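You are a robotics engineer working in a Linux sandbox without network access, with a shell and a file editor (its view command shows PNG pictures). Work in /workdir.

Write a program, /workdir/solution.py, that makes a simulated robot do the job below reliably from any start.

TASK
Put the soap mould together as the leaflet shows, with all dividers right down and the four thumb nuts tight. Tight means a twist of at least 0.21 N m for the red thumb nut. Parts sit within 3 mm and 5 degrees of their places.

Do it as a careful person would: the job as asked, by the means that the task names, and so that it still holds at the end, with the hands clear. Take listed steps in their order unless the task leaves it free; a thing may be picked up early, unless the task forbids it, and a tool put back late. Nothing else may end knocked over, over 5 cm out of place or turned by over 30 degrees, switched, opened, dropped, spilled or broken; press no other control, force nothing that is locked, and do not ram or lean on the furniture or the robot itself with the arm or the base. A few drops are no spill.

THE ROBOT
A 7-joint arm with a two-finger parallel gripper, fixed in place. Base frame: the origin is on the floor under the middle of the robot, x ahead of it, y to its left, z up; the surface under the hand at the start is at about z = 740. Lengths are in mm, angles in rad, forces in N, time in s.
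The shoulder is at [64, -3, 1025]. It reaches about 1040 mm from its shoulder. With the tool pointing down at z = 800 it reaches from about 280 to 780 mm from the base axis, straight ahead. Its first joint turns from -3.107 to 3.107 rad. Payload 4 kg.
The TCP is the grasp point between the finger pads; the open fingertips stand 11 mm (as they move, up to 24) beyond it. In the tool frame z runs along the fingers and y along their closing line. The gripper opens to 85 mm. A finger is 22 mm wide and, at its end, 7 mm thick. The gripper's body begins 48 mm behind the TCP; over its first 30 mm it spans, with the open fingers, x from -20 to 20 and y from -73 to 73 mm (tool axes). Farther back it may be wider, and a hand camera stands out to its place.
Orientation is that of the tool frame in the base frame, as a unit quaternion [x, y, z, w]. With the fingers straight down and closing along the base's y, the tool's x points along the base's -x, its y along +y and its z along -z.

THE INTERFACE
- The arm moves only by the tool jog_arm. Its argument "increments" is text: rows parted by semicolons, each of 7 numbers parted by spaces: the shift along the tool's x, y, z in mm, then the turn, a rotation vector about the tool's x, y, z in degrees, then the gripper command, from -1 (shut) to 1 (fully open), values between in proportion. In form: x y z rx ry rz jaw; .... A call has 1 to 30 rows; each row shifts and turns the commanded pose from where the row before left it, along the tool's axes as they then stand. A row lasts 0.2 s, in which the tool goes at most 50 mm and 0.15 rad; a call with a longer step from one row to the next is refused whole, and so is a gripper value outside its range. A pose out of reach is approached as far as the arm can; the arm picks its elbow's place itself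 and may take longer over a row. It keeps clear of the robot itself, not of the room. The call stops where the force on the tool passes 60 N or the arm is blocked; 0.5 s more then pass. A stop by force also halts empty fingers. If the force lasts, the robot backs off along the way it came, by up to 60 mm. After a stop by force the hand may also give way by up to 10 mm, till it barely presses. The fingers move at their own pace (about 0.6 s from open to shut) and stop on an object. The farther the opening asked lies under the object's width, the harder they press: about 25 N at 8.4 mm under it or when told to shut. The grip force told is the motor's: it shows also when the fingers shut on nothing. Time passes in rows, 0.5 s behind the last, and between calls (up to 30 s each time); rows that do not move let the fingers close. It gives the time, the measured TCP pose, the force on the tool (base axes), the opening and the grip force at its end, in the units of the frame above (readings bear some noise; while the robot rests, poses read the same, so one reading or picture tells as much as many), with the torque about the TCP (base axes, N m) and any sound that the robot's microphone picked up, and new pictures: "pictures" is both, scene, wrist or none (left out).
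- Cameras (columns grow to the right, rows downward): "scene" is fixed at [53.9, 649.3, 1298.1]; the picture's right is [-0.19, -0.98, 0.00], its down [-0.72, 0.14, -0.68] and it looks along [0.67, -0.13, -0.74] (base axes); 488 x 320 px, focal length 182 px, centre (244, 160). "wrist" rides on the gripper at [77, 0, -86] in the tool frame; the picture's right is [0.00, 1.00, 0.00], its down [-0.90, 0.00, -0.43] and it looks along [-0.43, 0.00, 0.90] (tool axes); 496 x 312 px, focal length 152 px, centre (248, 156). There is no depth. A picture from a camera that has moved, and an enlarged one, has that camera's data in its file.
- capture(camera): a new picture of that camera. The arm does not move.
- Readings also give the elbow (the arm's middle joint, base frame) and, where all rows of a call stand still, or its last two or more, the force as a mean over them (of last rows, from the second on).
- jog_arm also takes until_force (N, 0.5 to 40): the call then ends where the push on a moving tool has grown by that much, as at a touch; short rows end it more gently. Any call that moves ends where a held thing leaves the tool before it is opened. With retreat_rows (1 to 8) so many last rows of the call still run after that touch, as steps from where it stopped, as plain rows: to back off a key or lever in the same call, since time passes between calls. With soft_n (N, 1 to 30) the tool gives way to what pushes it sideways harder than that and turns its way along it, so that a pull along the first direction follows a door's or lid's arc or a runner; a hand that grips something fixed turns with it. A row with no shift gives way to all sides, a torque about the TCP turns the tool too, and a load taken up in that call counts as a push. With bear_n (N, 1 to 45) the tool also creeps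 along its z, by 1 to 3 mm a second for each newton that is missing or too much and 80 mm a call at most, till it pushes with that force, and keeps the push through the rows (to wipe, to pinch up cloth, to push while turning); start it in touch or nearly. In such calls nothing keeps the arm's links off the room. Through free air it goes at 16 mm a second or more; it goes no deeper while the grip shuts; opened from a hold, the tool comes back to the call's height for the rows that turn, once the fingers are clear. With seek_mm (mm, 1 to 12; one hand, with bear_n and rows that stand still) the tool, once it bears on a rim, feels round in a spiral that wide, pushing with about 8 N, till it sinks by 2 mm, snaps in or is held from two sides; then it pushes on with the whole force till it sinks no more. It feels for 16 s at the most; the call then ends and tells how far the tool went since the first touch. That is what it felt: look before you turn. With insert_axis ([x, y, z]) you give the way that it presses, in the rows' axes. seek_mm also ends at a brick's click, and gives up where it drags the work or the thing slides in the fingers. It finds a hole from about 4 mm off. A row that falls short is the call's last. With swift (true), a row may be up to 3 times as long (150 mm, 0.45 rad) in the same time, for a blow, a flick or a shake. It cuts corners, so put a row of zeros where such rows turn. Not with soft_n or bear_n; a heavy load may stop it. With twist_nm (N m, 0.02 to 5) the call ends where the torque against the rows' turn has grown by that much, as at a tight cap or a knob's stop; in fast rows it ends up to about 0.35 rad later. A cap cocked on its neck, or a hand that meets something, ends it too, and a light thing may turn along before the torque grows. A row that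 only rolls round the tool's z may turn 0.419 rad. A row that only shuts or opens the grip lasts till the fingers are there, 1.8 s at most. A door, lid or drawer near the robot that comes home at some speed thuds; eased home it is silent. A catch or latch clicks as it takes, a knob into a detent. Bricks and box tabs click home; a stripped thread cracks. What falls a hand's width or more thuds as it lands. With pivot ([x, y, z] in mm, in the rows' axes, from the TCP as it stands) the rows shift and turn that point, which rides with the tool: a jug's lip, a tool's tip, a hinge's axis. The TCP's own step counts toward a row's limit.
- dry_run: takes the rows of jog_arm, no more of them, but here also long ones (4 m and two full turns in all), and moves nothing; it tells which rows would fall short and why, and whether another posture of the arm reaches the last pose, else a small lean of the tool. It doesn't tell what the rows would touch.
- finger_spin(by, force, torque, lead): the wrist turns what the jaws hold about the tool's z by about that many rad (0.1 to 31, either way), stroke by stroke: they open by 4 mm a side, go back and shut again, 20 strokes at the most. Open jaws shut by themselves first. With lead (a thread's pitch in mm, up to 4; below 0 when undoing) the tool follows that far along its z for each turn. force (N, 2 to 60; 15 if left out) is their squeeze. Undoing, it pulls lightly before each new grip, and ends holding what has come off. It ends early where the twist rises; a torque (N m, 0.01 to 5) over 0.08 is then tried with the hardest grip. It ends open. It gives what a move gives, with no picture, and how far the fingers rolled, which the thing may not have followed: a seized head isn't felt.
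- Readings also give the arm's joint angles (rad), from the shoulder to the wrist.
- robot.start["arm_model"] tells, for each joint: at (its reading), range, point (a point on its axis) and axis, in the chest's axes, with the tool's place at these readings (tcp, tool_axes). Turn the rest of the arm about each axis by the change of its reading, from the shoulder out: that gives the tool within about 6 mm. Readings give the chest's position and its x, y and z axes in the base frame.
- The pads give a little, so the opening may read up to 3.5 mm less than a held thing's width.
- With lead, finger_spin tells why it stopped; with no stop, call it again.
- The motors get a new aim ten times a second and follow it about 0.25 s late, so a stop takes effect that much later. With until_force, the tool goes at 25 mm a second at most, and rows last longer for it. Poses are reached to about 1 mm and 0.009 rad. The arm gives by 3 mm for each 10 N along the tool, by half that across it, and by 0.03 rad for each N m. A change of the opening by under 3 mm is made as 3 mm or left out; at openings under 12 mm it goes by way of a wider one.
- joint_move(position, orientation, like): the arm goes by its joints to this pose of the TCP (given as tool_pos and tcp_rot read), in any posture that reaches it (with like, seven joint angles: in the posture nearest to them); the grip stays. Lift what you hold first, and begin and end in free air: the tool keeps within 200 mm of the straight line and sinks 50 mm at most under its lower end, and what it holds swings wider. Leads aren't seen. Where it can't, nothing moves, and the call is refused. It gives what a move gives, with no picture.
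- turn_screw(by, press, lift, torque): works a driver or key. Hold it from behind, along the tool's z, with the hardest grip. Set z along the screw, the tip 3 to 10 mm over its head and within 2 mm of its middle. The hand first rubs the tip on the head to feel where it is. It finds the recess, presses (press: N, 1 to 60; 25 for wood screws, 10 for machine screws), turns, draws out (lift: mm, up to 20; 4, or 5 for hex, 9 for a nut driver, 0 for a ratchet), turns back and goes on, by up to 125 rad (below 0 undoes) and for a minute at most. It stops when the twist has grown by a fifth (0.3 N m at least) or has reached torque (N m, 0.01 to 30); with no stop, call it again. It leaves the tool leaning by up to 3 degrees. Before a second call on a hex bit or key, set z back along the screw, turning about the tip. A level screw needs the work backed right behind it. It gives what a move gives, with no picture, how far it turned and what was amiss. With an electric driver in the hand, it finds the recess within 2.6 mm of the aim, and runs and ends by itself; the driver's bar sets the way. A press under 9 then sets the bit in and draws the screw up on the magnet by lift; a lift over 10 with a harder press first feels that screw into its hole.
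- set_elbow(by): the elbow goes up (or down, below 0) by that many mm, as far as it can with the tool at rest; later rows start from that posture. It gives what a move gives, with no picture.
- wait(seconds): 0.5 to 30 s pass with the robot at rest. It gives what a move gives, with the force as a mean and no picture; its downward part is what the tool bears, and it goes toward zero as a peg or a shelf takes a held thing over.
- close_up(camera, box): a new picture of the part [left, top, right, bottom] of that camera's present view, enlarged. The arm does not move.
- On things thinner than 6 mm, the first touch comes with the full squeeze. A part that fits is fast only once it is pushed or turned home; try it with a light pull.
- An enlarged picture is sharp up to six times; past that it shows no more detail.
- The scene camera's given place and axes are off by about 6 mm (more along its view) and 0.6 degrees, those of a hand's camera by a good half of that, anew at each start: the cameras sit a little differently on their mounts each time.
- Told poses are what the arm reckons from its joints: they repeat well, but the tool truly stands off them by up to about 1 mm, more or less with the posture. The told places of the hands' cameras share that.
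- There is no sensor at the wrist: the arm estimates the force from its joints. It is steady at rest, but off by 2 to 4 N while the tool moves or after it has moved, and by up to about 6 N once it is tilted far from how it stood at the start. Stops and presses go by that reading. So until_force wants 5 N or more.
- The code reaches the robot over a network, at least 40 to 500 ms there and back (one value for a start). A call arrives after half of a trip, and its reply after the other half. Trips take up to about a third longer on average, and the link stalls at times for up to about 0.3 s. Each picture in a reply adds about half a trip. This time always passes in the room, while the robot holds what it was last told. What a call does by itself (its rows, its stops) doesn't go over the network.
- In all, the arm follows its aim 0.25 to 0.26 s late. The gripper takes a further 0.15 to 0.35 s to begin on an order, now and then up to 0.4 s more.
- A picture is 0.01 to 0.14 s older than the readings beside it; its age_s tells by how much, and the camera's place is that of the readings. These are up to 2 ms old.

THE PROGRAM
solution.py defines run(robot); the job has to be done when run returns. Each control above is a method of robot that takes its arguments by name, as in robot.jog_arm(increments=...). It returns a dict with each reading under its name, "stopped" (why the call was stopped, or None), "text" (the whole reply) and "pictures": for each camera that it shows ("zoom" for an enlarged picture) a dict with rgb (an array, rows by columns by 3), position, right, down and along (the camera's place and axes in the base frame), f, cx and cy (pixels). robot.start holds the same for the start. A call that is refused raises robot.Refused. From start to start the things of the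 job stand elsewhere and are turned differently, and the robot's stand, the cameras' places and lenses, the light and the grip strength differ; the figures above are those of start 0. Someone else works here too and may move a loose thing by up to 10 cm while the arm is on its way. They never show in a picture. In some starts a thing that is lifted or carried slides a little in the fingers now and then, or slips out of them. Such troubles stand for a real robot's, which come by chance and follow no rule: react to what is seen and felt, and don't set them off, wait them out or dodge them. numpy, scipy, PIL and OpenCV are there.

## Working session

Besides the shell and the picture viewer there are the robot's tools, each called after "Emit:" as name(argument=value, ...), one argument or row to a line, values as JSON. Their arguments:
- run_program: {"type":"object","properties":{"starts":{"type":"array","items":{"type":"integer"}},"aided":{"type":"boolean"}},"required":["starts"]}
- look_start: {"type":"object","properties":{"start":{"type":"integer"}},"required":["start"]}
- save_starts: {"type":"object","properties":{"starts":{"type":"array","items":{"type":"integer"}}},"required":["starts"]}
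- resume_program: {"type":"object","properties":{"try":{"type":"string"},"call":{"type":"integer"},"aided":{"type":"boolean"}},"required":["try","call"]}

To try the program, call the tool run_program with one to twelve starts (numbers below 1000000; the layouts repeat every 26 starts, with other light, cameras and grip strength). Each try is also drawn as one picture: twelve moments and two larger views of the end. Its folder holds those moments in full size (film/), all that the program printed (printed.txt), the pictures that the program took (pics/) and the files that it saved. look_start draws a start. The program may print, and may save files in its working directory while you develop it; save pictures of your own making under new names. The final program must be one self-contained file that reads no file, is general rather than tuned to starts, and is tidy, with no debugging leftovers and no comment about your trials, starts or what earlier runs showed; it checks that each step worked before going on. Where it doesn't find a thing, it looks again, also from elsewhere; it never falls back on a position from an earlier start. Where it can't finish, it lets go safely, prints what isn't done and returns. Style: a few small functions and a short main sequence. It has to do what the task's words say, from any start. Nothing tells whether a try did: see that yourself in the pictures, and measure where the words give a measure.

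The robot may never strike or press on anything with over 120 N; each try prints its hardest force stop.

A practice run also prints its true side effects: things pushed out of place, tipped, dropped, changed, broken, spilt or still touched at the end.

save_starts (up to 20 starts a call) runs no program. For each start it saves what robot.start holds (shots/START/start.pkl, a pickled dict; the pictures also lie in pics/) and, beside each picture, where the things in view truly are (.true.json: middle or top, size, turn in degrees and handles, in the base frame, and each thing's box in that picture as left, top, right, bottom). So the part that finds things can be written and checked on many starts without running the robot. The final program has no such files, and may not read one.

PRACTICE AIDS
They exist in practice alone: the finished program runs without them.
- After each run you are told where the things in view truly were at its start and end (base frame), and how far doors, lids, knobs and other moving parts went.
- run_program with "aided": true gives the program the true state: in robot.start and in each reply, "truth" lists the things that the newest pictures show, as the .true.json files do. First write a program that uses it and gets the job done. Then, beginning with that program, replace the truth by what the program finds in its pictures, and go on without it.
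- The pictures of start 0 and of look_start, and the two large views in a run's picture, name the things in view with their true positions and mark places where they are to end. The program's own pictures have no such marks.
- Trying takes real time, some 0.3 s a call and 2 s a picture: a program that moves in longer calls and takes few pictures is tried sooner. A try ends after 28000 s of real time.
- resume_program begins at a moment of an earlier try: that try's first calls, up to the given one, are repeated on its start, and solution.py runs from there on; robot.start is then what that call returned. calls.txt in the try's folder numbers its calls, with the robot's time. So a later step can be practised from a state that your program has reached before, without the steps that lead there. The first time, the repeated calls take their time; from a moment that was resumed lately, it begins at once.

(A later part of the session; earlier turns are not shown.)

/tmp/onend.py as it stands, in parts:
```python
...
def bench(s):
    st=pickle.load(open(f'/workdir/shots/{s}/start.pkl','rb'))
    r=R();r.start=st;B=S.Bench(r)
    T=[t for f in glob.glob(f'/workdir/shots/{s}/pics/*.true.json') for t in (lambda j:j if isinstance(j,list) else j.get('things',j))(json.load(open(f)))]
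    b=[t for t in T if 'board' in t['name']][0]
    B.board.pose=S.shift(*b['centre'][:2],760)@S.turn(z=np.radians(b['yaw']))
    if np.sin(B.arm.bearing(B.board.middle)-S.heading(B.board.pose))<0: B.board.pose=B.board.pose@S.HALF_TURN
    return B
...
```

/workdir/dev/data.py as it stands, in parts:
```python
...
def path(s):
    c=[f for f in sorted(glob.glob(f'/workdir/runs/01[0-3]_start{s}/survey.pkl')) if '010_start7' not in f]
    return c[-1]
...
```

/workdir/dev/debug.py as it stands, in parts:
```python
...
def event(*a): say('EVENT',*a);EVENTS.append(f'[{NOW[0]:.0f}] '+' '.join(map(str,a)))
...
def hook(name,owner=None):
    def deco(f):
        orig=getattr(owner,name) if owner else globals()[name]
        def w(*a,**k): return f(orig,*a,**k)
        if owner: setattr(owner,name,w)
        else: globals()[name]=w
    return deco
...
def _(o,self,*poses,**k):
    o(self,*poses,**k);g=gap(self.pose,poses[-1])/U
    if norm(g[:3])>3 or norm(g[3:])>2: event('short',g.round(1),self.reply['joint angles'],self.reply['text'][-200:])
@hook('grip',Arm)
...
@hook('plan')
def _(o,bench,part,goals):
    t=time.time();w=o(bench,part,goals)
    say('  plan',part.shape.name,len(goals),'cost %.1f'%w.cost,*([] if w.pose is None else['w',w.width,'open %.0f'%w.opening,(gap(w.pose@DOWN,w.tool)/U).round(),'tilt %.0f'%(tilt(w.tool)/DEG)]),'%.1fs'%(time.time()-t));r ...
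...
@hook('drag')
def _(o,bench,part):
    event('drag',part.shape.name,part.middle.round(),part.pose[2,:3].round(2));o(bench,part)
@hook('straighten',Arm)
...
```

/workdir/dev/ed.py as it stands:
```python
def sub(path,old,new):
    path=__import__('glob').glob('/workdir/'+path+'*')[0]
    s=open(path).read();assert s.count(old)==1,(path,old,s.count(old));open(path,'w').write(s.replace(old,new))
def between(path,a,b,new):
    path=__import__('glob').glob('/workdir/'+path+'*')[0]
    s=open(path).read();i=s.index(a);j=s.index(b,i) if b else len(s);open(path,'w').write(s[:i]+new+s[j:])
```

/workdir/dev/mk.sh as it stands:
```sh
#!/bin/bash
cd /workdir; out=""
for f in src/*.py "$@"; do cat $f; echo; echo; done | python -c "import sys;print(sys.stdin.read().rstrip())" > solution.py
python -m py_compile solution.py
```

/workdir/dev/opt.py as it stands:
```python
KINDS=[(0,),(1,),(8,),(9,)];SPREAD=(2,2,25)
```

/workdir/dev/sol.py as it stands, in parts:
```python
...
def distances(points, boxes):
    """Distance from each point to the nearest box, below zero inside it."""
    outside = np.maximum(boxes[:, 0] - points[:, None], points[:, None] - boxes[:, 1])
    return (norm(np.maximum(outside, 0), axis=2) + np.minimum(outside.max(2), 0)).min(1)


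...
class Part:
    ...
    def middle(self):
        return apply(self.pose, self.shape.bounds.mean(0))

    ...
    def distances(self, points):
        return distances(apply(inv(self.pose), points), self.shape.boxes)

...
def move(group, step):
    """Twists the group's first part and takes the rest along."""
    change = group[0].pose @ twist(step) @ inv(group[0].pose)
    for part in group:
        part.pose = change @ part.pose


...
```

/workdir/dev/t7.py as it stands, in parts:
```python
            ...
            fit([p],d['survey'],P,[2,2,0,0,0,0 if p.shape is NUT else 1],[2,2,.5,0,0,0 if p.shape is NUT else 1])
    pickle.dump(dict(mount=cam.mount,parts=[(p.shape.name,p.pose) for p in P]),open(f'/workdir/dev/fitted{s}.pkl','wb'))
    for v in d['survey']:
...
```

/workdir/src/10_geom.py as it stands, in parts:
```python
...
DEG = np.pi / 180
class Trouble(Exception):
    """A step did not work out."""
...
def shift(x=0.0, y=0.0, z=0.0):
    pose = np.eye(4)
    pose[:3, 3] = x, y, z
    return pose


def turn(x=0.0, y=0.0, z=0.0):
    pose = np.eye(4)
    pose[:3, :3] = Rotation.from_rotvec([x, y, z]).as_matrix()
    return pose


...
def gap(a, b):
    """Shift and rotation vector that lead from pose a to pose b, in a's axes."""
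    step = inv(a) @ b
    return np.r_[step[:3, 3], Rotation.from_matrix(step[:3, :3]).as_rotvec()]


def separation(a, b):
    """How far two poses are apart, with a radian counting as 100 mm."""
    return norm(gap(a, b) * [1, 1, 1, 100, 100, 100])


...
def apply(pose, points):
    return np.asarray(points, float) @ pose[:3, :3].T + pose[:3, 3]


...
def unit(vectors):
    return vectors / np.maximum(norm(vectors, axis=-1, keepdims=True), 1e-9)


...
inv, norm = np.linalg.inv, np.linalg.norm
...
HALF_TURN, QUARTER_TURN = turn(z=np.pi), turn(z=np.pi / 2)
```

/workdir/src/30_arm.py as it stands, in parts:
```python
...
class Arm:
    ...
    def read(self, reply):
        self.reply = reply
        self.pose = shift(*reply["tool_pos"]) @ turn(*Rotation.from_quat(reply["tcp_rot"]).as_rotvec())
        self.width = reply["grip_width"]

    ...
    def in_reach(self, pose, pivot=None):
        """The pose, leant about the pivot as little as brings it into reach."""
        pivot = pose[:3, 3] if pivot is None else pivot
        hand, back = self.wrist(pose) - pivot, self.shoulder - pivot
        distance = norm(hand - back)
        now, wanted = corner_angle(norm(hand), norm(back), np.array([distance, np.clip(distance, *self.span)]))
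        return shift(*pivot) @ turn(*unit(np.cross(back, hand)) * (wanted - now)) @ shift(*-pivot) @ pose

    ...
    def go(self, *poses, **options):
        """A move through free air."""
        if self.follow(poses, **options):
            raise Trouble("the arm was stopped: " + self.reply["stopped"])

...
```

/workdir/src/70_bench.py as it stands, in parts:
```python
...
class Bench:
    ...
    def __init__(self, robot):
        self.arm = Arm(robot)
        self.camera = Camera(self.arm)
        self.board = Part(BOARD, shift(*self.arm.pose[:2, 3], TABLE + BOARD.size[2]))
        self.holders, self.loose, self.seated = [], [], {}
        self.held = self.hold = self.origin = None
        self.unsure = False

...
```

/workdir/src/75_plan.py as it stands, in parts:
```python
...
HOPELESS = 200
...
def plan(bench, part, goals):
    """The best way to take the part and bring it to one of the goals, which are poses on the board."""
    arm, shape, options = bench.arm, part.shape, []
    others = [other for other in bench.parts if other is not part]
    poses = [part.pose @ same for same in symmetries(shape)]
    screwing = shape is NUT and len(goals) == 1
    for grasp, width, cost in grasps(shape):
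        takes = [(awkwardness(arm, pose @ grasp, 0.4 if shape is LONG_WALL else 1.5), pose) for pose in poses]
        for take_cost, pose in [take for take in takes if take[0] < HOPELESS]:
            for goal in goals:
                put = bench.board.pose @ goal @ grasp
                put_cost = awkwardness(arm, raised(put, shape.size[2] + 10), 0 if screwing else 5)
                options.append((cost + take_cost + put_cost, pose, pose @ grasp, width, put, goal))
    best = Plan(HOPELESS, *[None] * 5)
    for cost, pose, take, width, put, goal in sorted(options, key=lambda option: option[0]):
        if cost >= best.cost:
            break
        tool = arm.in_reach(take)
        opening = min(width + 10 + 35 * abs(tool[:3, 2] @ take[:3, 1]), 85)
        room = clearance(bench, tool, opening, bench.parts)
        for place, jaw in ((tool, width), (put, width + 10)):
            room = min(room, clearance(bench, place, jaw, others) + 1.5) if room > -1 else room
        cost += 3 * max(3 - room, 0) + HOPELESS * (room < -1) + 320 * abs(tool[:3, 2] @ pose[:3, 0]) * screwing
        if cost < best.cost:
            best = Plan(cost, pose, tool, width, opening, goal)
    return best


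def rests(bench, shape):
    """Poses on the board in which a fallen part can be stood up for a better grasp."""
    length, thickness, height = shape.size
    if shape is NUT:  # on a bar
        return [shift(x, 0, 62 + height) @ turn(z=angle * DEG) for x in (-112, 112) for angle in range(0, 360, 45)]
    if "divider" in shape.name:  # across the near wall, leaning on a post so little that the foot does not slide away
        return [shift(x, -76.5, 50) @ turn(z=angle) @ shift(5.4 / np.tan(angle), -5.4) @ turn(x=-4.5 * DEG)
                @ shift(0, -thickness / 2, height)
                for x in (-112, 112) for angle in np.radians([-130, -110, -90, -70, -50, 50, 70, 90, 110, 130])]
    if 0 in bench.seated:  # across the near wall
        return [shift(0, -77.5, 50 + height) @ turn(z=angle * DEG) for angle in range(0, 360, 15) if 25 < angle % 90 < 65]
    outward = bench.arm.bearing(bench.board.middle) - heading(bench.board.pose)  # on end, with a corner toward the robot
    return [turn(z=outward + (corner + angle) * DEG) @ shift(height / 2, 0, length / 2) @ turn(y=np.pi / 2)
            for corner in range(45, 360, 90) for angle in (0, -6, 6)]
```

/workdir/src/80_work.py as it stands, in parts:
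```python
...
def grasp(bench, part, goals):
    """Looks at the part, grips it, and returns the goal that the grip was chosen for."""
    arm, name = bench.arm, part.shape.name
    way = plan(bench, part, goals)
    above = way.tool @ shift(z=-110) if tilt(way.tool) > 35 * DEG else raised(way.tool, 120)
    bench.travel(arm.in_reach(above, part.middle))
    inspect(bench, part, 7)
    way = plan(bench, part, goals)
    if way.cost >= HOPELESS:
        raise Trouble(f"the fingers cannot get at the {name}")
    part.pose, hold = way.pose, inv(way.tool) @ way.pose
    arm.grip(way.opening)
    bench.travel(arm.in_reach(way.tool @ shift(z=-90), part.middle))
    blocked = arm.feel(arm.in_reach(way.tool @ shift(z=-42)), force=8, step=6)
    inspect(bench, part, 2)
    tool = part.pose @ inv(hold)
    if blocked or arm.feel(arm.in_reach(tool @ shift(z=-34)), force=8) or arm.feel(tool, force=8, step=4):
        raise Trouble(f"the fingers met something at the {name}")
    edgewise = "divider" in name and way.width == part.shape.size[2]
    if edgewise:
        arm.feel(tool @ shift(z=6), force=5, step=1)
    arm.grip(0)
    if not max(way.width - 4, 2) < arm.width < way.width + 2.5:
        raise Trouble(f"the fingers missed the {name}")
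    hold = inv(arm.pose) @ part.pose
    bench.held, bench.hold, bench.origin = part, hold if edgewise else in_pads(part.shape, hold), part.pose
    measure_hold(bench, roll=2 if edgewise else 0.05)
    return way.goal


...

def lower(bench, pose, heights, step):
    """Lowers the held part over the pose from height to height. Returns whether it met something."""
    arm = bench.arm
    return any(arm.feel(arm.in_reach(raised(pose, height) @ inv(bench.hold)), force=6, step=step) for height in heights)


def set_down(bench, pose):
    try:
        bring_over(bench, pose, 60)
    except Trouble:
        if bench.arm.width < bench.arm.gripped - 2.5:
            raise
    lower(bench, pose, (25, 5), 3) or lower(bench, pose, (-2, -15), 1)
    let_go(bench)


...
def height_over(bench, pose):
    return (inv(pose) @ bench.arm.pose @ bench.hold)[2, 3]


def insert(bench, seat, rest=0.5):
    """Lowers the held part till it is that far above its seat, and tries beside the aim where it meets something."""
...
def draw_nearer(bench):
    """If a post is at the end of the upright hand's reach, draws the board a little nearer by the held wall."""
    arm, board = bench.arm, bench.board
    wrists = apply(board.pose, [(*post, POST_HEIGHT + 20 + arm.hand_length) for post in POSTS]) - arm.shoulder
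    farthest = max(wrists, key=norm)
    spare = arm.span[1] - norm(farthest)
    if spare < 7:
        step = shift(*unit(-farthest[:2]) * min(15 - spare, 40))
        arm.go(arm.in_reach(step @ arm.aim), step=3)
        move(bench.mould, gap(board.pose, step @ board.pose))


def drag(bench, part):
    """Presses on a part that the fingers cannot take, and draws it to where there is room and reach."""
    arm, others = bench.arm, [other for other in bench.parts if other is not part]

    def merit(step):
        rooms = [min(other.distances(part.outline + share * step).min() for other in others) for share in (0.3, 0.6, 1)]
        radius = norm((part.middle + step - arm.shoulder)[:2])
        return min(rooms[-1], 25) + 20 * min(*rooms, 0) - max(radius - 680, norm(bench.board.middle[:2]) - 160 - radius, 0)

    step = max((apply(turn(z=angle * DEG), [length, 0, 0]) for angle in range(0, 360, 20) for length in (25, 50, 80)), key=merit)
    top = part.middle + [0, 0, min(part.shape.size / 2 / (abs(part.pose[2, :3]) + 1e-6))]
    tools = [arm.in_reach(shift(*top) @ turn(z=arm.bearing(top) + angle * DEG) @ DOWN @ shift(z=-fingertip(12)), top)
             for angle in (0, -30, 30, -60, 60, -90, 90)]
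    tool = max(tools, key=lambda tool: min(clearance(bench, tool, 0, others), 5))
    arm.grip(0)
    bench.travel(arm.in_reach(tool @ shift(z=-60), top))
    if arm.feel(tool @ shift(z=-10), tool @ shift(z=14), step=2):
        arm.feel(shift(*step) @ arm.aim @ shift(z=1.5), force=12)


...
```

View /workdir/runs/054_start14/film.png

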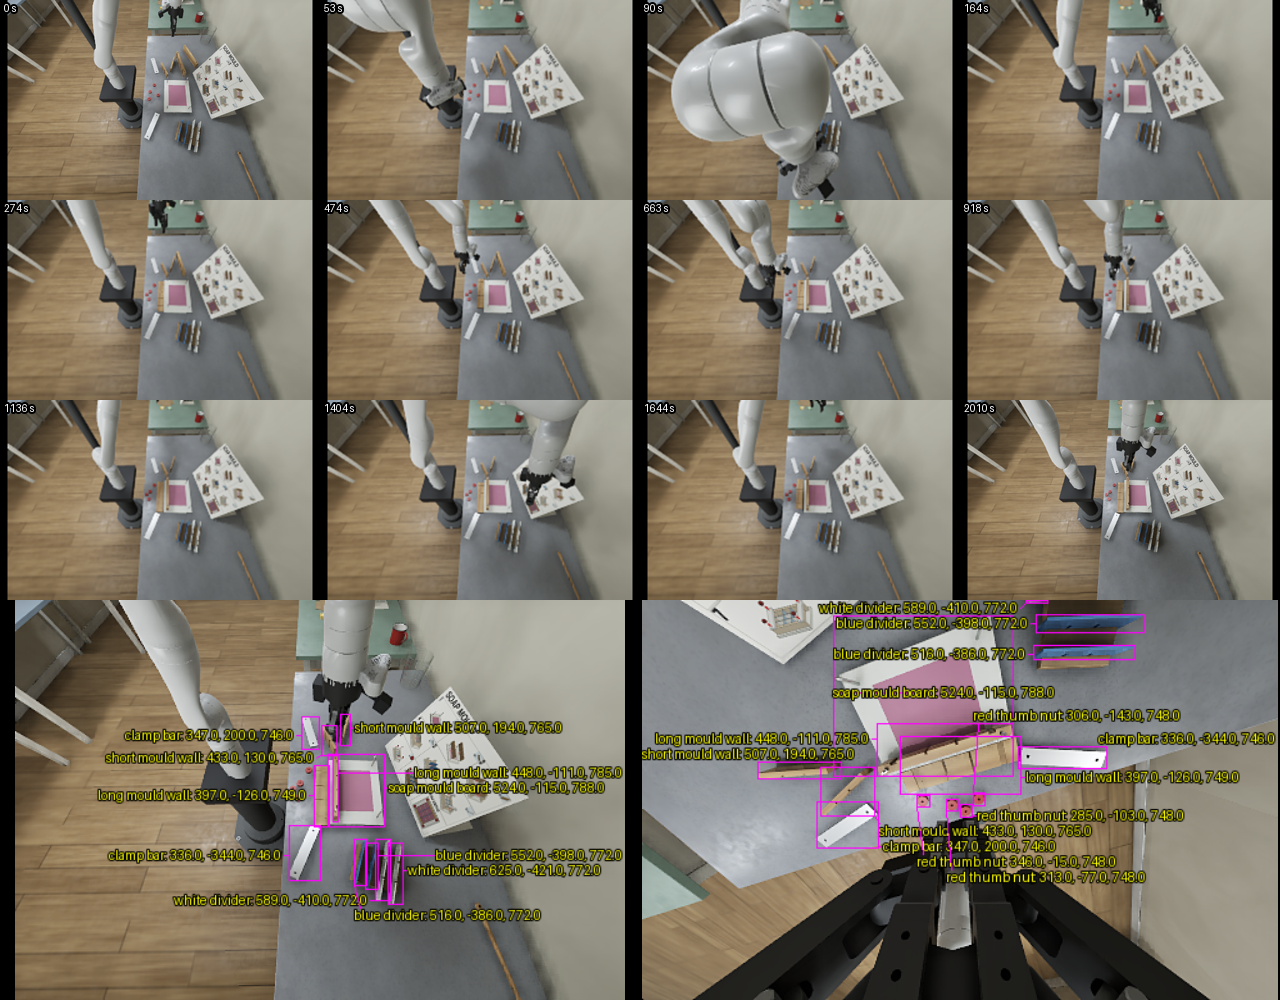

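```bash
cd /workdir && grep -B16 "trouble 8 the fingers missed" runs/054_start229/log.txt | cut -c1-190; grep -A1 "EVENT short" runs/054_start213/log.txt | head -0; grep "grip 28" runs/054_start213/log.txt | sed -n 2,4p | cut -c1-100; ls runs/054_start14/*.pkl | tr '\n' ' '
```

```text
[816 c580]   grip 14.0 14.0 0.0 F [0.2, 0.9, -0.2] J [0.747, 0.948, -0.113, 1.161, 0.106, 1.04, -0.023] pred [0.   1.04 0.04]
[823 c591]   fit 251 board q0.87 [-0.09  0.3  -0.1   0.   -0.01 -0.01] n 8
[823 c591]   fit 263 blue divider q0.14 [ 1.49  1.79 -2.42 -0.48  0.12 -0.62] n 8
[823 c591] PLACED 7 blue divider True [-0.47 -0.33  0.31  0.08  0.12 -0.67] [760.0, 808.0] [0.59 0.59 0.39 0.14]
[823 c591] PART 8 clamp bar
[823 c591]   plan clamp bar 1 cost 0.0 w 36.0 open 46 [ -0.   0. -13.   0.   0.  -0.] tilt 0 0.1s
[823 c591]   plan clamp bar 1 cost 0.0 w 36.0 open 46 [ -0.   0. -13.   0.   0.   0.] tilt 0 0.1s
[823 c591]   plan clamp bar 1 cost 0.0 w 36.0 open 46 [ -0.   0. -13.   0.   0.   0.] tilt 0 0.1s
[835 c594]   fit 264 clamp bar q0.86 [-0.22 -0.36 -0.02  0.    0.    0.15] n 2
[835 c594]   plan clamp bar 1 cost 0.0 w 36.0 open 46 [  0.   0. -13.   0.   0.  -0.] tilt 0 0.2s
[836 c595]   grip 46.0 46.0 0.1 F [0.9, 1.4, -3.2] J [1.347, 0.648, 0.236, 1.496, -0.162, 1.018, -1.861] pred [-0.    1.01 -2.  ]
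[846 c598]   feel {'force': 8, 'step': 6} False left [-0.17  0.15  0.47] [ 0.04  0.11 -0.06] F [-0.3, 1.6, -1.8] w 46.0
[846 c600]   fit 265 clamp bar q0.80 [-0.26 -0.02 -0.02  0.    0.   -0.01] n 2
[848 c601]   feel {'force': 8} False left [-0.08  0.18  0.75] [ 0.04  0.11 -0.05] F [-0.3, 0.5, -2.0] w 46.0
[851 c602]   feel {'force': 8, 'step': 4} False left [-0.28 -0.02  0.35] [ 0.04  0.11 -0.05] F [3.3, 1.0, -0.9] w 46.0
[853 c603]   grip 0 0.0 35.8 F [3.3, 1.0, -0.9] J [0.946, 0.883, -0.438, 1.578, 0.485, 0.789, 0.766] pred [-0.    0.73  1.15]
[853 c603] EVENT trouble 8 the fingers missed the clamp bar
[296 c181]   grip 28.0 27.7 0.0 F [2.2, 0.3, 1.1] J [1.154, 0.787, -0.204, 1.737, 1.381, 1.37, 0.635
[346 c213]   grip 28.0 28.4 0.1 F [1.4, -0.7, 0.9] J [0.037, 0.99, -0.559, 1.304, 0.106, 1.121, 1.99
[366 c226]   grip 28.0 28.4 0.1 F [0.5, 1.6, 2.9] J [0.977, 0.942, -0.447, 0.892, 0.361, 1.374, 0.97
runs/054_start14/fits.pkl runs/054_start14/state1004.pkl runs/054_start14/state1073.pkl runs/054_start14/state113.pkl runs/054_start14/state200.pkl runs/054_start14/state269.pkl runs/054_start14/state314.pkl runs/054_start14/state383.pkl runs/054_start14/state452.pkl runs/054_start14/state521.pkl runs/054_start14/state56.pkl runs/054_start14/state590.pkl runs/054_start14/state659.pkl runs/054_start14/state728.pkl runs/054_start14/state797.pkl runs/054_start14/state866.pkl runs/054_start14/state935.pkl 
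```

```bash
cd /workdir && cat > /tmp/e.py <<'E'
import sys;sys.path.insert(0,'/workdir/dev')
from ed import *
between('src/80','def drag(bench, part):','    top = part.middle + [0, 0,','''def drag(bench, part, goals):
    """Presses on a part that the fingers cannot take, and draws it to where they can."""
    arm, others = bench.arm, [other for other in bench.parts if other is not part]
    step = way_out(bench, part, goals)
    bench.drags.append((part.middle, unit(step)))
''')
sub('src/80','        drag(bench, part)\n','        drag(bench, part, [seat, *goals])\n')
sub('src/80','''        step = shift(*unit(-farthest[:2]) * min(15 - spare, 40))
        arm.go(arm.in_reach(step @ arm.aim), step=3)
        move(bench.mould, gap(board.pose, step @ board.pose))
''','''        pull, eased = (shift(*unit(-farthest[:2]) * (min(15 - spare, 40) + give)) for give in (3, 0))
        arm.go(arm.in_reach(pull @ arm.aim), arm.in_reach(eased @ arm.aim), step=3)
        move(bench.mould, gap(board.pose, eased @ board.pose))
''')
sub('src/70','''        self.holders, self.loose, self.seated = [], [], {}''','''        self.holders, self.loose, self.seated, self.drags = [], [], {}, []''')
sub('src/75','''def rests(bench, shape):''','''def way_out(bench, part, goals):
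    """A shift that leaves the part room, reach and, if any does, a grasp; but none that has failed from here."""
    pose, others = part.pose, [other for other in bench.parts if other is not part]
    nearest = norm((bench.board.middle - bench.arm.shoulder)[:2]) - 175

    def merit(step):
        rooms = [min(other.distances(part.outline + share * step).min() for other in others) for share in (0.3, 0.6, 1)]
        radius = norm((part.middle + step - bench.arm.shoulder)[:2])
        failures = sum(norm(start - part.middle) < 8 and way @ unit(step) > 0.7 for start, way in bench.drags)
        return min(rooms[-1], 25) + 20 * min(*rooms, 0) - max(radius - 680, nearest - radius, 0) - 20 * failures

    def frees(step):
        part.pose = shift(*step) @ pose
        cost, part.pose = plan(bench, part, goals).cost, pose
        return cost < 30

    steps = [apply(turn(z=angle * DEG), [length, 0, 0]) for length in (25, 50, 80) for angle in range(0, 360, 20)]
    steps.sort(key=merit, reverse=True)
    return next(filter(frees, steps[:8]), steps[0])


def rests(bench, shape):''')
E
python /tmp/e.py
sed -i "s/if norm(g\[:3\])>3 or norm(g\[3:\])>2: event('short',g.round(1),self.reply\['joint angles'\],self.reply\['text'\]\[-200:\])/if norm(g[:3])>5 or norm(g[3:])>2: event('short',g.round(1),self.reply['joint angles'])/" dev/debug.py
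echo "RESUME='/workdir/runs/054_start14/state200.pkl';LAST=2" > dev/opt.py; dev/mk.sh dev/debug.py dev/opt.py; grep -n "drag" runs/045_start210/log.txt | head -2 | cut -c1-120;  ls runs/045_start210/*.pkl | tr '\n' ' ' | sed 's/runs.045_start210.//g'
```

```text
170:[476 c317] EVENT drag white divider [591. 243. 753.] [-0.1  -0.99 -0.08]
194:[538 c363] EVENT drag white divider [592. 243. 753.] [-0.1  -0.99 -0.08]
fits.pkl state101.pkl state1035.pkl state1063.pkl state1108.pkl state1186.pkl state1231.pkl state1308.pkl state1335.pkl state147.pkl state191.pkl state238.pkl state317.pkl state363.pkl state409.pkl state455.pkl state501.pkl state547.pkl state55.pkl state593.pkl state639.pkl state685.pkl state752.pkl state799.pkl state878.pkl state927.pkl state955.pkl 
```

Emit:
resume_program(
  try="054_start14",
  call=200,
  aided=true,
)

```text
start 14: the program ran to its end; ended at 1183 s after 542 calls; force stops 0; side effects: none; picture: runs/055_start14/film.png
truly, at the start (base frame, mm): soap mould board middle [524.0, -115.0, 788.0], turned -93.0 degrees; long mould wall middle [680.0, 297.0, 765.0], turned 109.0 degrees; short mould wall middle [507.0, 194.0, 765.0], turned -106.0 degrees; long mould wall middle [581.0, 202.0, 765.0], turned -80.0 degrees; short mould wall middle [433.0, 130.0, 765.0], turned -70.0 degrees; white divider middle [589.0, -410.0, 772.0], turned -108.0 degrees; blue divider middle [516.0, -386.0, 772.0], turned -108.0 degrees; clamp bar middle [347.0, 200.0, 746.0], turned 104.0 degrees; white divider middle [625.0, -421.0, 772.0], turned -108.0 degrees; blue divider middle [552.0, -398.0, 772.0], turned -108.0 degrees; clamp bar middle [336.0, -344.0, 746.0], turned -113.0 degrees; red thumb nut middle [346.0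, -15.0, 748.0], turned -113.0 degrees; red thumb nut middle [313.0, -77.0, 748.0], turned 81.0 degrees; red thumb nut middle [378.0, -110.0, 748.0], turned -15.0 degrees; red thumb nut middle [307.0, -141.0, 748.0], turned 7.0 degrees
truly, at the end (base frame, mm): soap mould board middle [524.0, -115.0, 788.0], turned -93.0 degrees; long mould wall middle [399.0, -112.0, 749.0], turned 87.0 degrees; short mould wall middle [507.0, 194.0, 765.0], turned -106.0 degrees; long mould wall middle [448.0, -112.0, 785.0], turned 88.0 degrees; short mould wall middle [433.0, 130.0, 765.0], turned -70.0 degrees; white divider middle [589.0, -410.0, 772.0], turned -108.0 degrees; blue divider middle [516.0, -386.0, 772.0], turned -108.0 degrees; clamp bar middle [347.0, 200.0, 746.0], turned 104.0 degrees; white divider middle [625.0, -421.0, 772.0], turned -108.0 degrees; blue divider middle [552.0, -398.0, 772.0], turned -108.0 degrees; clamp bar middle [336.0, -344.0, 746.0], turned -113.0 degrees; red thumb nut middle [313.0, -77.0, 748.0], turned 81.0 degrees; red thumb nut middle [285.0, -103.0, 748.0], turned -24.0 degrees; red thumb nut middle [306.0, -143.0, 748.0], turned 6.0 degrees; divider holder middle [570.0, -404.0, 751.0], turned -108.0 degrees
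[0] trouble 0 _() takes 3 positional arguments but 4 were given
[506] trouble 1 _() takes 3 positional arguments but 4 were given
[564] trouble 1 _() takes 3 positional arguments but 4 were given
[622] trouble 1 _() takes 3 positional arguments but 4 were given
[682] trouble 1 _() takes 3 positional arguments but 4 were given
[742] trouble 1 _() takes 3 positional arguments but 4 were given
[804] trouble 1 _() takes 3 positional arguments but 4 were given
[866] trouble 1 _() takes 3 positional arguments but 4 were given
[927] trouble 1 _() takes 3 positional arguments but 4 were given
[986] trouble 1 _() takes 3 positional arguments but 4 were given
[1046] trouble 1 _() takes 3 positional arguments but 4 were given
[1107] trouble 1 _() takes 3 positional arguments but 4 were given
[1166] trouble 1 _() takes 3 positional arguments but 4 were given
[1166] STOPPED the long wall could not be fitted
seated [0] sim 1182.4 real 689
```

```bash
cd /workdir && python - <<'E'
s=open('dev/debug.py').read()
s=s.replace("""def _(o,bench,part):
    event('drag',part.shape.name,part.middle.round(),part.pose[2,:3].round(2));o(bench,part)""","""def _(o,bench,part,goals):
    o(bench,part,goals);event('drag',part.shape.name,part.middle.round(),part.pose[2,:3].round(2),bench.drags[-1][1].round(2))""")
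open('dev/debug.py','w').write(s)
E
cat > dev/opt.py <<'E'
RESUME=1
@hook('load_state')
def _(o,robot,name):
    global LAST
    name,LAST=('054_start14/state200',2) if robot.start['tool_pos'][1]<50 else ('045_start210/state317',5)
    return o(robot,f'/workdir/runs/{name}.pkl')
E
dev/mk.sh dev/debug.py dev/opt.py; sed -n 165,178p runs/045_start210/log.txt | cut -c1-160
```

```text
[476 c317] EVENT lost 108 white divider found [(array([591., 243., 753.]), array([-0.1 , -0.99, -0.08]), array([-0.5,  0.3,  1.3]))]
[476 c317]    truth [{'name': 'white divider', 'centre': [591.0, 243.0, 752.0], 'size': [186.0, 4.0, 48.0], 'yaw': -77.0, 'tilt': 93, 'foot_top_z': [740.0, 765.
[476 c317] PART 4 white divider
[476 c317]   plan white divider 1 cost 200.0 0.4s
[476 c317]   plan white divider 20 cost 200.0 3.4s
[476 c317] EVENT drag white divider [591. 243. 753.] [-0.1  -0.99 -0.08]
[483 c318]   grip 0 0.0 20.9 F [-1.7, -1.3, 2.5] J [0.202, 0.49, -0.113, 1.597, 0.061, 1.061, 0.101] pred [0.   1.06 0.15]
[494 c321]   feel {'step': 2} True left [ -0.87  -0.33 -13.16] [-0.14  0.09 -0.04] F [-2.1, -0.8, 1.7] w 0.0
[497 c322]   feel {'force': 12} False left [-0.51 -0.5   0.76] [-0.14  0.09 -0.03] F [-1.9, -1.3, 1.4] w 0.0
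[497 c322] EVENT trouble 4 the white divider had to be drawn out first
[497 c322] ['fit_next']
[499 c323]   grip 10.0 10.1 0.0 F [-1.1, -1.9, -0.4] J [0.339, 0.932, -0.091, 1.288, 0.091, 0.927, -0.017] pred [0.   0.92 0.04]
[507 c326]   grip 85 84.8 0.0 F [-0.7, -2.6, -0.3] J [0.286, 0.215, -0.124, 1.473, 0.021, 1.456, -0.023] pred [0.   1.46 0.  ]
[509 c328]   straighten [0.286, 0.215, -0.124, 1.473, 0.021, 1.456, -0.023] [0.377, 0.161, -0.012, 1.538, 0.002, 1.442, -0.024]
```

Emit:
resume_program(
  try="054_start14",
  call=200,
  aided=true,
)

```text
start 14: the program ran to its end; ended at 1750 s after 733 calls; force stops 0; side effects: sm nut3 on the floor; sm side1 is still touched; picture: runs/056_start14/film.png
truly, at the start (base frame, mm): soap mould board middle [524.0, -115.0, 788.0], turned -93.0 degrees; long mould wall middle [680.0, 297.0, 765.0], turned 109.0 degrees; short mould wall middle [507.0, 194.0, 765.0], turned -106.0 degrees; long mould wall middle [581.0, 202.0, 765.0], turned -80.0 degrees; short mould wall middle [433.0, 130.0, 765.0], turned -70.0 degrees; white divider middle [589.0, -410.0, 772.0], turned -108.0 degrees; blue divider middle [516.0, -386.0, 772.0], turned -108.0 degrees; clamp bar middle [347.0, 200.0, 746.0], turned 104.0 degrees; white divider middle [625.0, -421.0, 772.0], turned -108.0 degrees; blue divider middle [552.0, -398.0, 772.0], turned -108.0 degrees; clamp bar middle [336.0, -344.0, 746.0], turned -113.0 degrees; red thumb nut middle [346.0, -15.0, 748.0], turned -113.0 degrees; red thumb nut middle [313.0, -77.0, 748.0], turned 81.0 degrees; red thumb nut middle [378.0, -110.0, 748.0], turned -15.0 degrees; red thumb nut middle [307.0, -141.0, 748.0], turned 7.0 degrees
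truly, at the end (base frame, mm): soap mould board middle [526.0, -116.0, 788.0], turned -93.0 degrees; long mould wall middle [231.0, -21.0, 749.0], turned 31.0 degrees; short mould wall middle [507.0, 194.0, 765.0], turned -106.0 degrees; long mould wall middle [450.0, -110.0, 785.0], turned 87.0 degrees; short mould wall middle [433.0, 130.0, 765.0], turned -70.0 degrees; white divider middle [589.0, -410.0, 772.0], turned -108.0 degrees; blue divider middle [516.0, -386.0, 772.0], turned -108.0 degrees; clamp bar middle [347.0, 200.0, 746.0], turned 104.0 degrees; white divider middle [625.0, -421.0, 772.0], turned -108.0 degrees; blue divider middle [552.0, -398.0, 772.0], turned -108.0 degrees; clamp bar middle [336.0, -344.0, 746.0], turned -113.0 degrees; red thumb nut middle [273.0, -70.0, 748.0], turned -89.0 degrees; red thumb nut middle [313.0, -77.0, 748.0], turned 81.0 degrees; red thumb nut middle [306.0, -143.0, 748.0], turned 6.0 degrees; soap mould leaflet middle [811.0, -81.0, 873.0], turned -81.0 degrees
[387] drag long wall [ 399. -112.  749.] [-0.  1.  0.] [-0.17  0.98  0.  ]
[387] trouble 0 the long wall had to be drawn out first
[491] lost 33 long wall found [(array([388., -58., 749.]), array([ 0.  ,  1.  , -0.01]), array([ 0.6,  0.2, -0.4]))]
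[627] trouble 1 the fingers met something at the long wall
[721] trouble 1 the fingers met something at the long wall
[814] trouble 1 the fingers met something at the long wall
[904] trouble 1 the fingers met something at the long wall
[994] trouble 1 the fingers met something at the long wall
[1065] trouble 1 the fingers cannot get at the long wall
[1161] trouble 1 the fingers met something at the long wall
[1254] trouble 1 the fingers met something at the long wall
[1334] trouble 1 the fingers cannot get at the long wall
[1423] drag long wall [387. -57. 749.] [-0.    1.    0.01] [0.17 0.98 0.  ]
[1423] trouble 1 the long wall had to be drawn out first
seated [0] sim 1749.4 real 916
```

Emit:
resume_program(
  try="045_start210",
  call=317,
  aided=true,
)

```text
start 210: the program ran to its end; ended at 1015 s after 313 calls; force stops 0; side effects: none; picture: runs/057_start210/film.png
truly, at the start (base frame, mm): soap mould board middle [462.0, 431.0, 788.0], turned -45.0 degrees; long mould wall middle [232.0, 774.0, 765.0], turned -35.0 degrees; short mould wall middle [194.0, 622.0, 765.0], turned -44.0 degrees; long mould wall middle [241.0, 656.0, 765.0], turned -50.0 degrees; short mould wall middle [145.0, 595.0, 765.0], turned -60.0 degrees; white divider middle [726.0, 276.0, 772.0], turned -64.0 degrees; blue divider middle [658.0, 242.0, 772.0], turned -64.0 degrees; clamp bar middle [78.0, 534.0, 746.0], turned -34.0 degrees; white divider middle [760.0, 293.0, 772.0], turned -64.0 degrees; blue divider middle [692.0, 259.0, 772.0], turned -64.0 degrees; clamp bar middle [570.0, 109.0, 746.0], turned -79.0 degrees; red thumb nut middle [292.0, 353.0, 748.0], turned -166.0 degrees; red thumb nut middle [445.0, 251.0, 748.0], turned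 -139.0 degrees; red thumb nut middle [371.0, 298.0, 748.0], turned 43.0 degrees; red thumb nut middle [406.0, 136.0, 748.0], turned -89.0 degrees
truly, at the end (base frame, mm): soap mould board middle [462.0, 431.0, 788.0], turned -45.0 degrees; long mould wall middle [516.0, 486.0, 785.0], turned -45.0 degrees; short mould wall middle [531.0, 365.0, 785.0], turned -135.0 degrees; long mould wall middle [408.0, 378.0, 785.0], turned 135.0 degrees; short mould wall middle [394.0, 500.0, 785.0], turned 45.0 degrees; white divider middle [478.0, 448.0, 784.0], turned -45.0 degrees; blue divider middle [671.0, 244.0, 772.0], turned -66.0 degrees; clamp bar middle [78.0, 534.0, 746.0], turned -34.0 degrees; white divider middle [775.0, 291.0, 772.0], turned -66.0 degrees; blue divider middle [706.0, 260.0, 772.0], turned -66.0 degrees; clamp bar middle [570.0, 109.0, 746.0], turned -79.0 degrees; red thumb nut middle [292.0, 353.0, 748.0], turned -166.0 degrees; red thumb nut middle [445.0, 251.0, 748.0], turned -139.0 degrees; red thumb nut middle [371.0, 298.0, 748.0], turned 43.0 degrees; red thumb nut middle [406.0, 136.0, 748.0], turned -89.0 degrees
[502] drag white divider [591. 243. 753.] [-0.1  -0.99 -0.08] [ 0.5  -0.87  0.  ]
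[502] trouble 4 the white divider had to be drawn out first
[573] drag white divider [592. 242. 753.] [-0.1  -0.99 -0.08] [ 0.17 -0.98  0.  ]
[573] trouble 4 the white divider had to be drawn out first
[648] drag white divider [591. 244. 753.] [-0.1  -0.99 -0.08] [0.17 0.98 0.  ]
[648] trouble 4 the white divider had to be drawn out first
[726] lost 42 white divider found [(array([594., 271., 754.]), array([ 0.11,  0.99, -0.04]), array([ 0.3,  0.7, -0.2]))]
[766] trouble 4 the fingers missed the white divider
[848] lost 79 blue divider found [(array([673., 246., 773.]), array([0.01, 0.04, 1.  ]), array([1.6, 1.9, 1.1]))]
[866] lost 83 white divider found [(array([605., 272., 754.]), array([-0.1 , -0.99, -0.07]), array([-0.4,  0.7,  0.7]))]
[933] rest white divider [-106.6  -77.2   73.2] yaw 90 lean 4.5 ('err', array([-0.6, -0.4, -0.1]), 5) after (5, [810.0, 858.0])
seated [0, 1, 2, 3, 4] sim 1014.9 real 738
```

```bash
cd /workdir; grep -v "  fit\|truth\|straighten\|PRINT\|\['fit" runs/056_start14/log.txt | awk -F'[][ ]' '$2>575 && $2<730' | cut -c1-190; echo ...; grep -v "  fit\|truth\|straighten\|PRINT\|\['fit" runs/056_start14/log.txt | awk -F'[][ ]' '$2>1425' | sed 's/array//g; s/  */ /g' | cut -c1-170 | head -50
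```

```text
[579 c115]   feel {'force': 6, 'step': 1.3} False left [-0.4   0.09  0.19] [-0.   -0.14 -0.19] F [1.5, -0.1, -0.9] w 18.0
[580 c116]   grip 28.0 28.4 0.0 F [1.6, -0.3, 0.4] J [-0.005, 0.599, 0.391, 1.99, -0.375, 0.621, -0.979] pred [-0.    0.58 -1.35]
[594 c125] PLACED 0 long wall True [-0.38  0.17  0.63 -0.15  0.13 -0.24] [760.0, 810.0] [0.85 0.84 0.61 0.44]
[594 c125] PART 1 long wall
[594 c125]   plan long wall 1 cost 200.0 1.0s
[594 c125]   plan long wall 12 cost 30.5 w 50.0 open 60 [ 94. -15.  25. -90.  -9.   9.] tilt 12 3.8s
[594 c125]   plan long wall 12 cost 30.5 w 50.0 open 60 [ 94. -15.  25. -90.  -9.   9.] tilt 12 3.5s
[610 c128]   plan long wall 12 cost 31.0 w 50.0 open 60 [ 94. -15.  25. -90.  -9.   9.] tilt 12 3.6s
[617 c129]   grip 60.0 60.3 0.1 F [2.8, -0.6, -0.5] J [0.133, 0.351, -0.201, 2.07, 0.363, 0.834, 0.935] pred [-0.28  0.81  1.03]
[622 c131]   feel {'force': 8, 'step': 6} False left [ 0.3  -0.07 -0.28] [-0.06 -0.05 -0.15] F [0.6, 0.6, 0.2] w 60.3
[624 c133]   feel {'force': 8} False left [0.03 0.02 0.18] [-0.06 -0.05 -0.13] F [0.3, -2.0, 0.6] w 60.3
[627 c134]   feel {'force': 8, 'step': 4} True left [-1.32 -1.39 -7.57] [ 0.51  0.01 -0.19] F [1.8, 0.0, -0.8] w 60.3
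[627 c134] EVENT trouble 1 the fingers met something at the long wall
[628 c135]   grip 70.3 69.9 0.1 F [-0.7, -0.3, -1.5] J [0.243, 0.614, -0.068, 2.182, 0.552, 0.473, 0.709] pred [-0.47  0.45  0.78]
[637 c138]   grip 85 85.3 0.1 F [2.8, -1.0, 0.1] J [0.082, 0.206, -0.07, 1.487, 0.017, 1.443, -0.014] pred [-0.    1.44 -0.  ]
[682 c175] SURVEY missing {}
[682 c175] PART 1 long wall
[682 c175]   plan long wall 1 cost 200.0 0.7s
[682 c175]   plan long wall 12 cost 30.2 w 50.0 open 60 [ 94. -15.  25. -90.  -9.   9.] tilt 12 3.3s
[682 c175]   plan long wall 12 cost 30.2 w 50.0 open 60 [ 94. -15.  25. -90.  -9.   9.] tilt 12 2.9s
[705 c179]   plan long wall 12 cost 31.1 w 50.0 open 60 [ 94. -15.  25. -90.  -9.   9.] tilt 12 3.3s
[711 c180]   grip 60.0 60.3 0.2 F [3.0, -1.0, 0.5] J [0.171, 0.347, -0.152, 2.073, 0.342, 0.826, 0.96] pred [-0.28  0.81  1.03]
[716 c182]   feel {'force': 8, 'step': 6} False left [0.25 0.19 0.13] [-0.05 -0.05  0.  ] F [2.2, -0.7, 0.5] w 60.3
[718 c184]   feel {'force': 8} False left [-0.11 -0.21  0.43] [-0.04 -0.05  0.03] F [2.3, 1.4, -0.7] w 60.3
[721 c185]   feel {'force': 8, 'step': 4} True left [-0.16 -1.21 -7.72] [ 0.1  -0.06 -0.15] F [1.7, 0.1, 0.0] w 60.3
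[721 c185] EVENT trouble 1 the fingers met something at the long wall
[722 c186]   grip 70.3 69.9 0.0 F [0.1, 0.0, -0.7] J [0.264, 0.613, -0.038, 2.182, 0.506, 0.468, 0.756] pred [-0.46  0.46  0.79]
...
[1432 c579] grip 85 85.3 0.1 F [0.0, -1.1, 0.9] J [0.024, 0.208, 0.161, 1.485, -0.031, 1.45, 0.037] pred [-0. 1.45 -0. ]
[1477 c616] SURVEY missing {'long wall': 1}
[1531 c639] EVENT lost 226 long wall found [(([391., -38., 749.]), ([0. , 1. , 0.01]), ([ 0.3, -0.1, -0.2]))]
[1531 c639] PART 1 long wall
[1531 c639] plan long wall 1 cost 200.0 0.8s
[1531 c639] plan long wall 12 cost 200.0 3.3s
[1531 c639] plan long wall 13 cost 33.9 w 50.0 open 60 [105. -13. 25. -90. -0. -0.] tilt 0 3.8s
[1531 c639] plan long wall 13 cost 32.8 w 50.0 open 60 [ 105. -13. 25. -0. -127. -127.] tilt 0 2.9s
[1531 c639] plan long wall 13 cost 200.0 3.2s
[1531 c639] plan long wall 13 cost 200.0 2.5s
[1531 c639] plan long wall 13 cost 11.9 w 50.0 open 60 [ 30. -13. 25. -90. -0. -0.] tilt 0 4.4s
[1557 c640] grip 0 0.0 28.1 F [0.8, -0.9, 0.1] J [-0.34, -0.03, 0.093, 2.32, 0.003, 0.852, 0.319] pred [-0. 0.85 0.32]
[1568 c643] feel {'step': 2} True left [ -0.62 0.16 -13.77] [-0. -0. 0.15] F [1.2, -0.3, 0.0] w 0.0
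[1575 c644] feel {'force': 12} False left [-0.51 -0.71 -1.02] [-0.12 -0.11 0.15] F [0.9, 0.8, 5.5] w 0.0
[1575 c644] EVENT drag long wall [391. -38. 749.] [0. 1. 0.01] [-0.17 -0.98 0. ]
[1575 c644] EVENT trouble 1 the long wall had to be drawn out first
[1577 c645] grip 10.0 9.9 0.2 F [-0.3, -1.3, 0.7] J [-0.384, 0.553, -0.037, 2.204, 0.052, 0.386, 0.19] pred [0. 0.38 0.24]
[1585 c648] grip 85 85.3 0.0 F [0.0, -0.4, 0.9] J [-0.375, 0.211, -0.023, 1.478, 0.003, 1.454, -0.002] pred [0. 1.45 0. ]
[1628 c685] SURVEY missing {'long wall': 1}
[1677 c708] EVENT lost 262 long wall found [(([ 380., -103., 749.]), ([-0. , 1. , -0.01]), ([ 0.2, -0.3, -0.1]))]
[1677 c708] PART 1 long wall
[1677 c708] plan long wall 1 cost 200.0 1.1s
[1677 c708] plan long wall 12 cost 23.5 w 50.0 open 60 [ 64. -15. 25. -90. -9. 9.] tilt 12 5.2s
[1677 c708] plan long wall 12 cost 23.5 w 50.0 open 60 [ 64. -15. 25. -90. -9. 9.] tilt 12 5.1s
[1698 c711] plan long wall 12 cost 18.1 w 50.0 open 60 [ 34. -15. 25. -90. -9. 9.] tilt 12 5.8s
[1706 c712] grip 60.0 60.3 0.0 F [0.9, -1.6, -0.4] J [-0.216, 0.325, -0.367, 2.133, 0.463, 0.796, 1.044] pred [-0.31 0.75 1.2 ]
[1711 c714] feel {'force': 8, 'step': 6} False left [-0.32 0.39 0.3 ] [-0.17 0.17 -0.1 ] F [1.9, -1.9, -0.8] w 60.3
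[1714 c717] feel {'force': 8} False left [-0.23 -0.14 -0.05] [-0.17 0.17 -0.11] F [1.0, -2.0, 1.1] w 60.3
[1717 c718] feel {'force': 8, 'step': 4} False left [ 0.7 -0.11 -0.7 ] [ 0.57 0.07 -0.02] F [-1.9, -0.7, 1.4] w 60.0
[1719 c719] grip 0 49.9 33.8 F [1.3, -0.9, -0.2] J [-0.091, 0.611, -0.099, 2.267, 0.806, 0.372, 0.759] pred [-0.69 0.33 0.87]
[1730 c727] HOLD 269 long wall changed [ 0. 0. 0. -0. -0. 0.] true-est [ 0.18 0.72 -0.63] (179, [869.0, 920.0])
[1736 c728] feel {'force': 6, 'step': 3} True left [ -0.18 0.4 -13.09] [-0.09 -0.07 -0.11] F [4.3, 0.9, -2.7] w 49.9
[1738 c729] grip 59.9 60.3 0.0 F [3.2, 0.4, 0.6] J [0.757, 1.194, 0.136, 2.201, 1.421, 1.401, -1.792] pred [-1.45 1.54 -1.81]
[1740 c730] EVENT STOPPED the long wall could not be fitted
[1742 c731] grip 70.9 71.6 1.9 F [3.6, 0.9, -5.0] J [0.85, 1.197, 0.072, 2.166, 1.29, 1.447, -1.758] pred [-1.3 1.51 -1.78]
[1749 c733] EVENT text heard: thud, thud, thud
```

View /workdir/runs/056_start14/film.png

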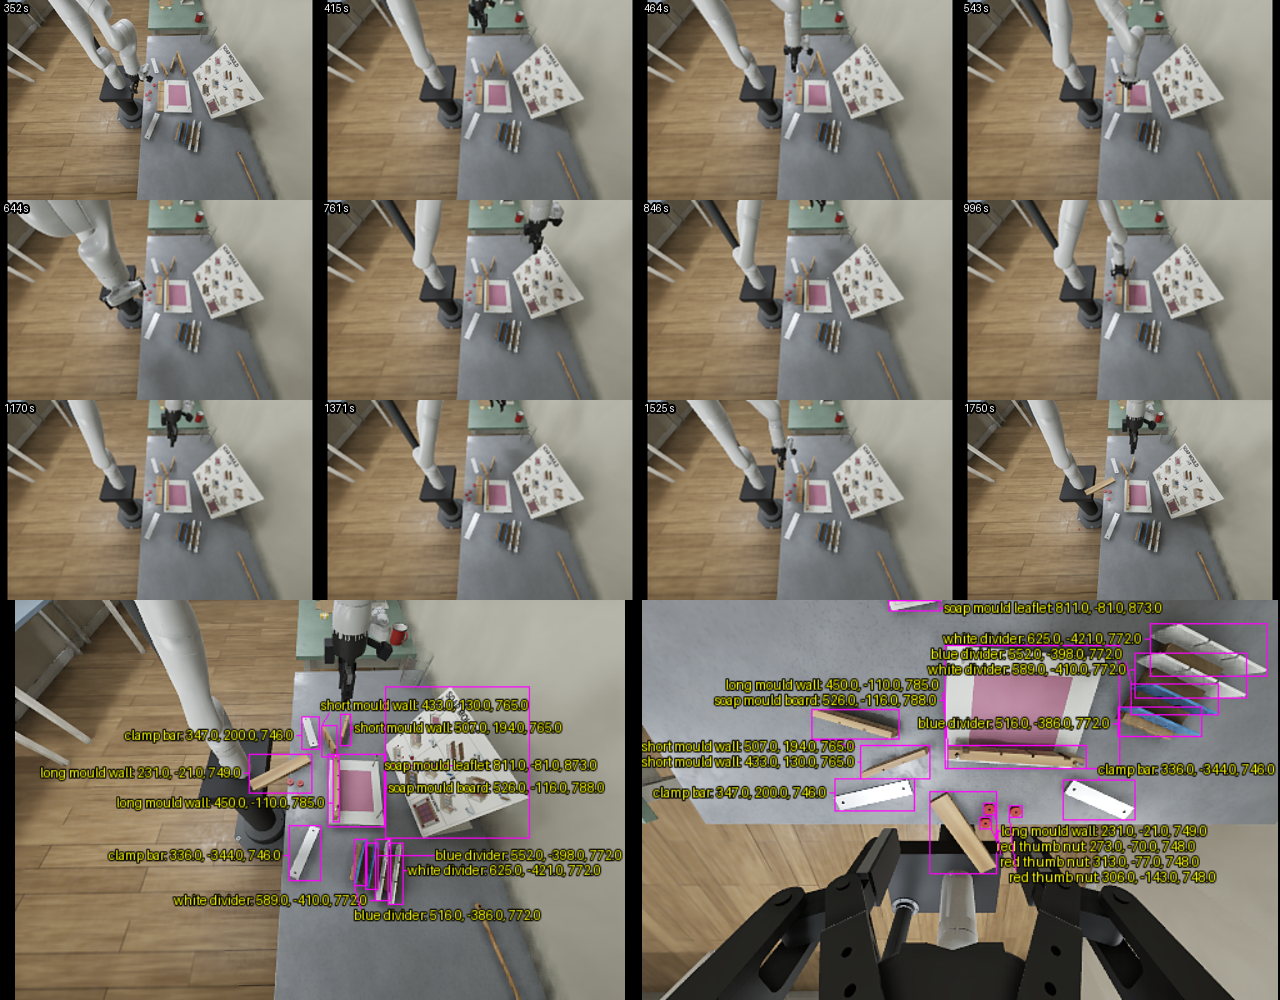

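```bash
cd /workdir && cat > /tmp/e.py <<'E'
import sys;sys.path.insert(0,'/workdir/dev')
from ed import *
sub('src/70','''        self.holders, self.loose, self.seated, self.drags = [], [], {}, []
''','''        self.holders, self.loose, self.seated = [], [], {}
        self.drags, self.blocked = [], []
''')
sub('src/80','''        raise Trouble(f"the fingers met something at the {name}")''','''        bench.blocked.append(way.tool)
        raise Trouble(f"the fingers met something at the {name}")''')
sub('src/75','''        if cost < best.cost:
            best''','''        cost += HOPELESS / 2 * sum(separation(old @ same, tool) < 12 for old in bench.blocked for same in (np.eye(4), HALF_TURN))
        if cost < best.cost:
            best''')
sub('src/80','''def lower(bench, pose, heights, step):''','''def lower(bench, pose, heights, step, force=6):''')
sub('src/80','''force=6, step=step) for height''','''force=force, step=step) for height''')
sub('src/80','''    lower(bench, pose, (25, 5), 3) or lower(bench, pose, (-2, -15), 1)
''','''    if not lower(bench, pose, (25, 5), 3, force=10):
        lower(bench, pose, (-2, -15), 1)
    elif height_over(bench, pose) > 12:
        raise Trouble(f"something is in the way of the {bench.held.shape.name}")
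''')
E
python /tmp/e.py
echo 'KINDS=[(2,3),(4,5),(6,7),(10,11)];SPREAD=(2,10,40);LAST=12' > dev/opt.py; dev/mk.sh dev/debug.py dev/drop2.py dev/opt.py
cat > dev/ev.sh <<'E'
#!/bin/bash
r=$1; shift; for s in "$@"; do echo == $s; grep -v "hold \|text " /workdir/runs/${r}_start$s/events.txt | sed 's/array//g; s/  */ /g; s/[()]//g' | cut -c1-130 | head -${N:-16}; done
E
chmod +x dev/ev.sh
```

```text
(no output)
```

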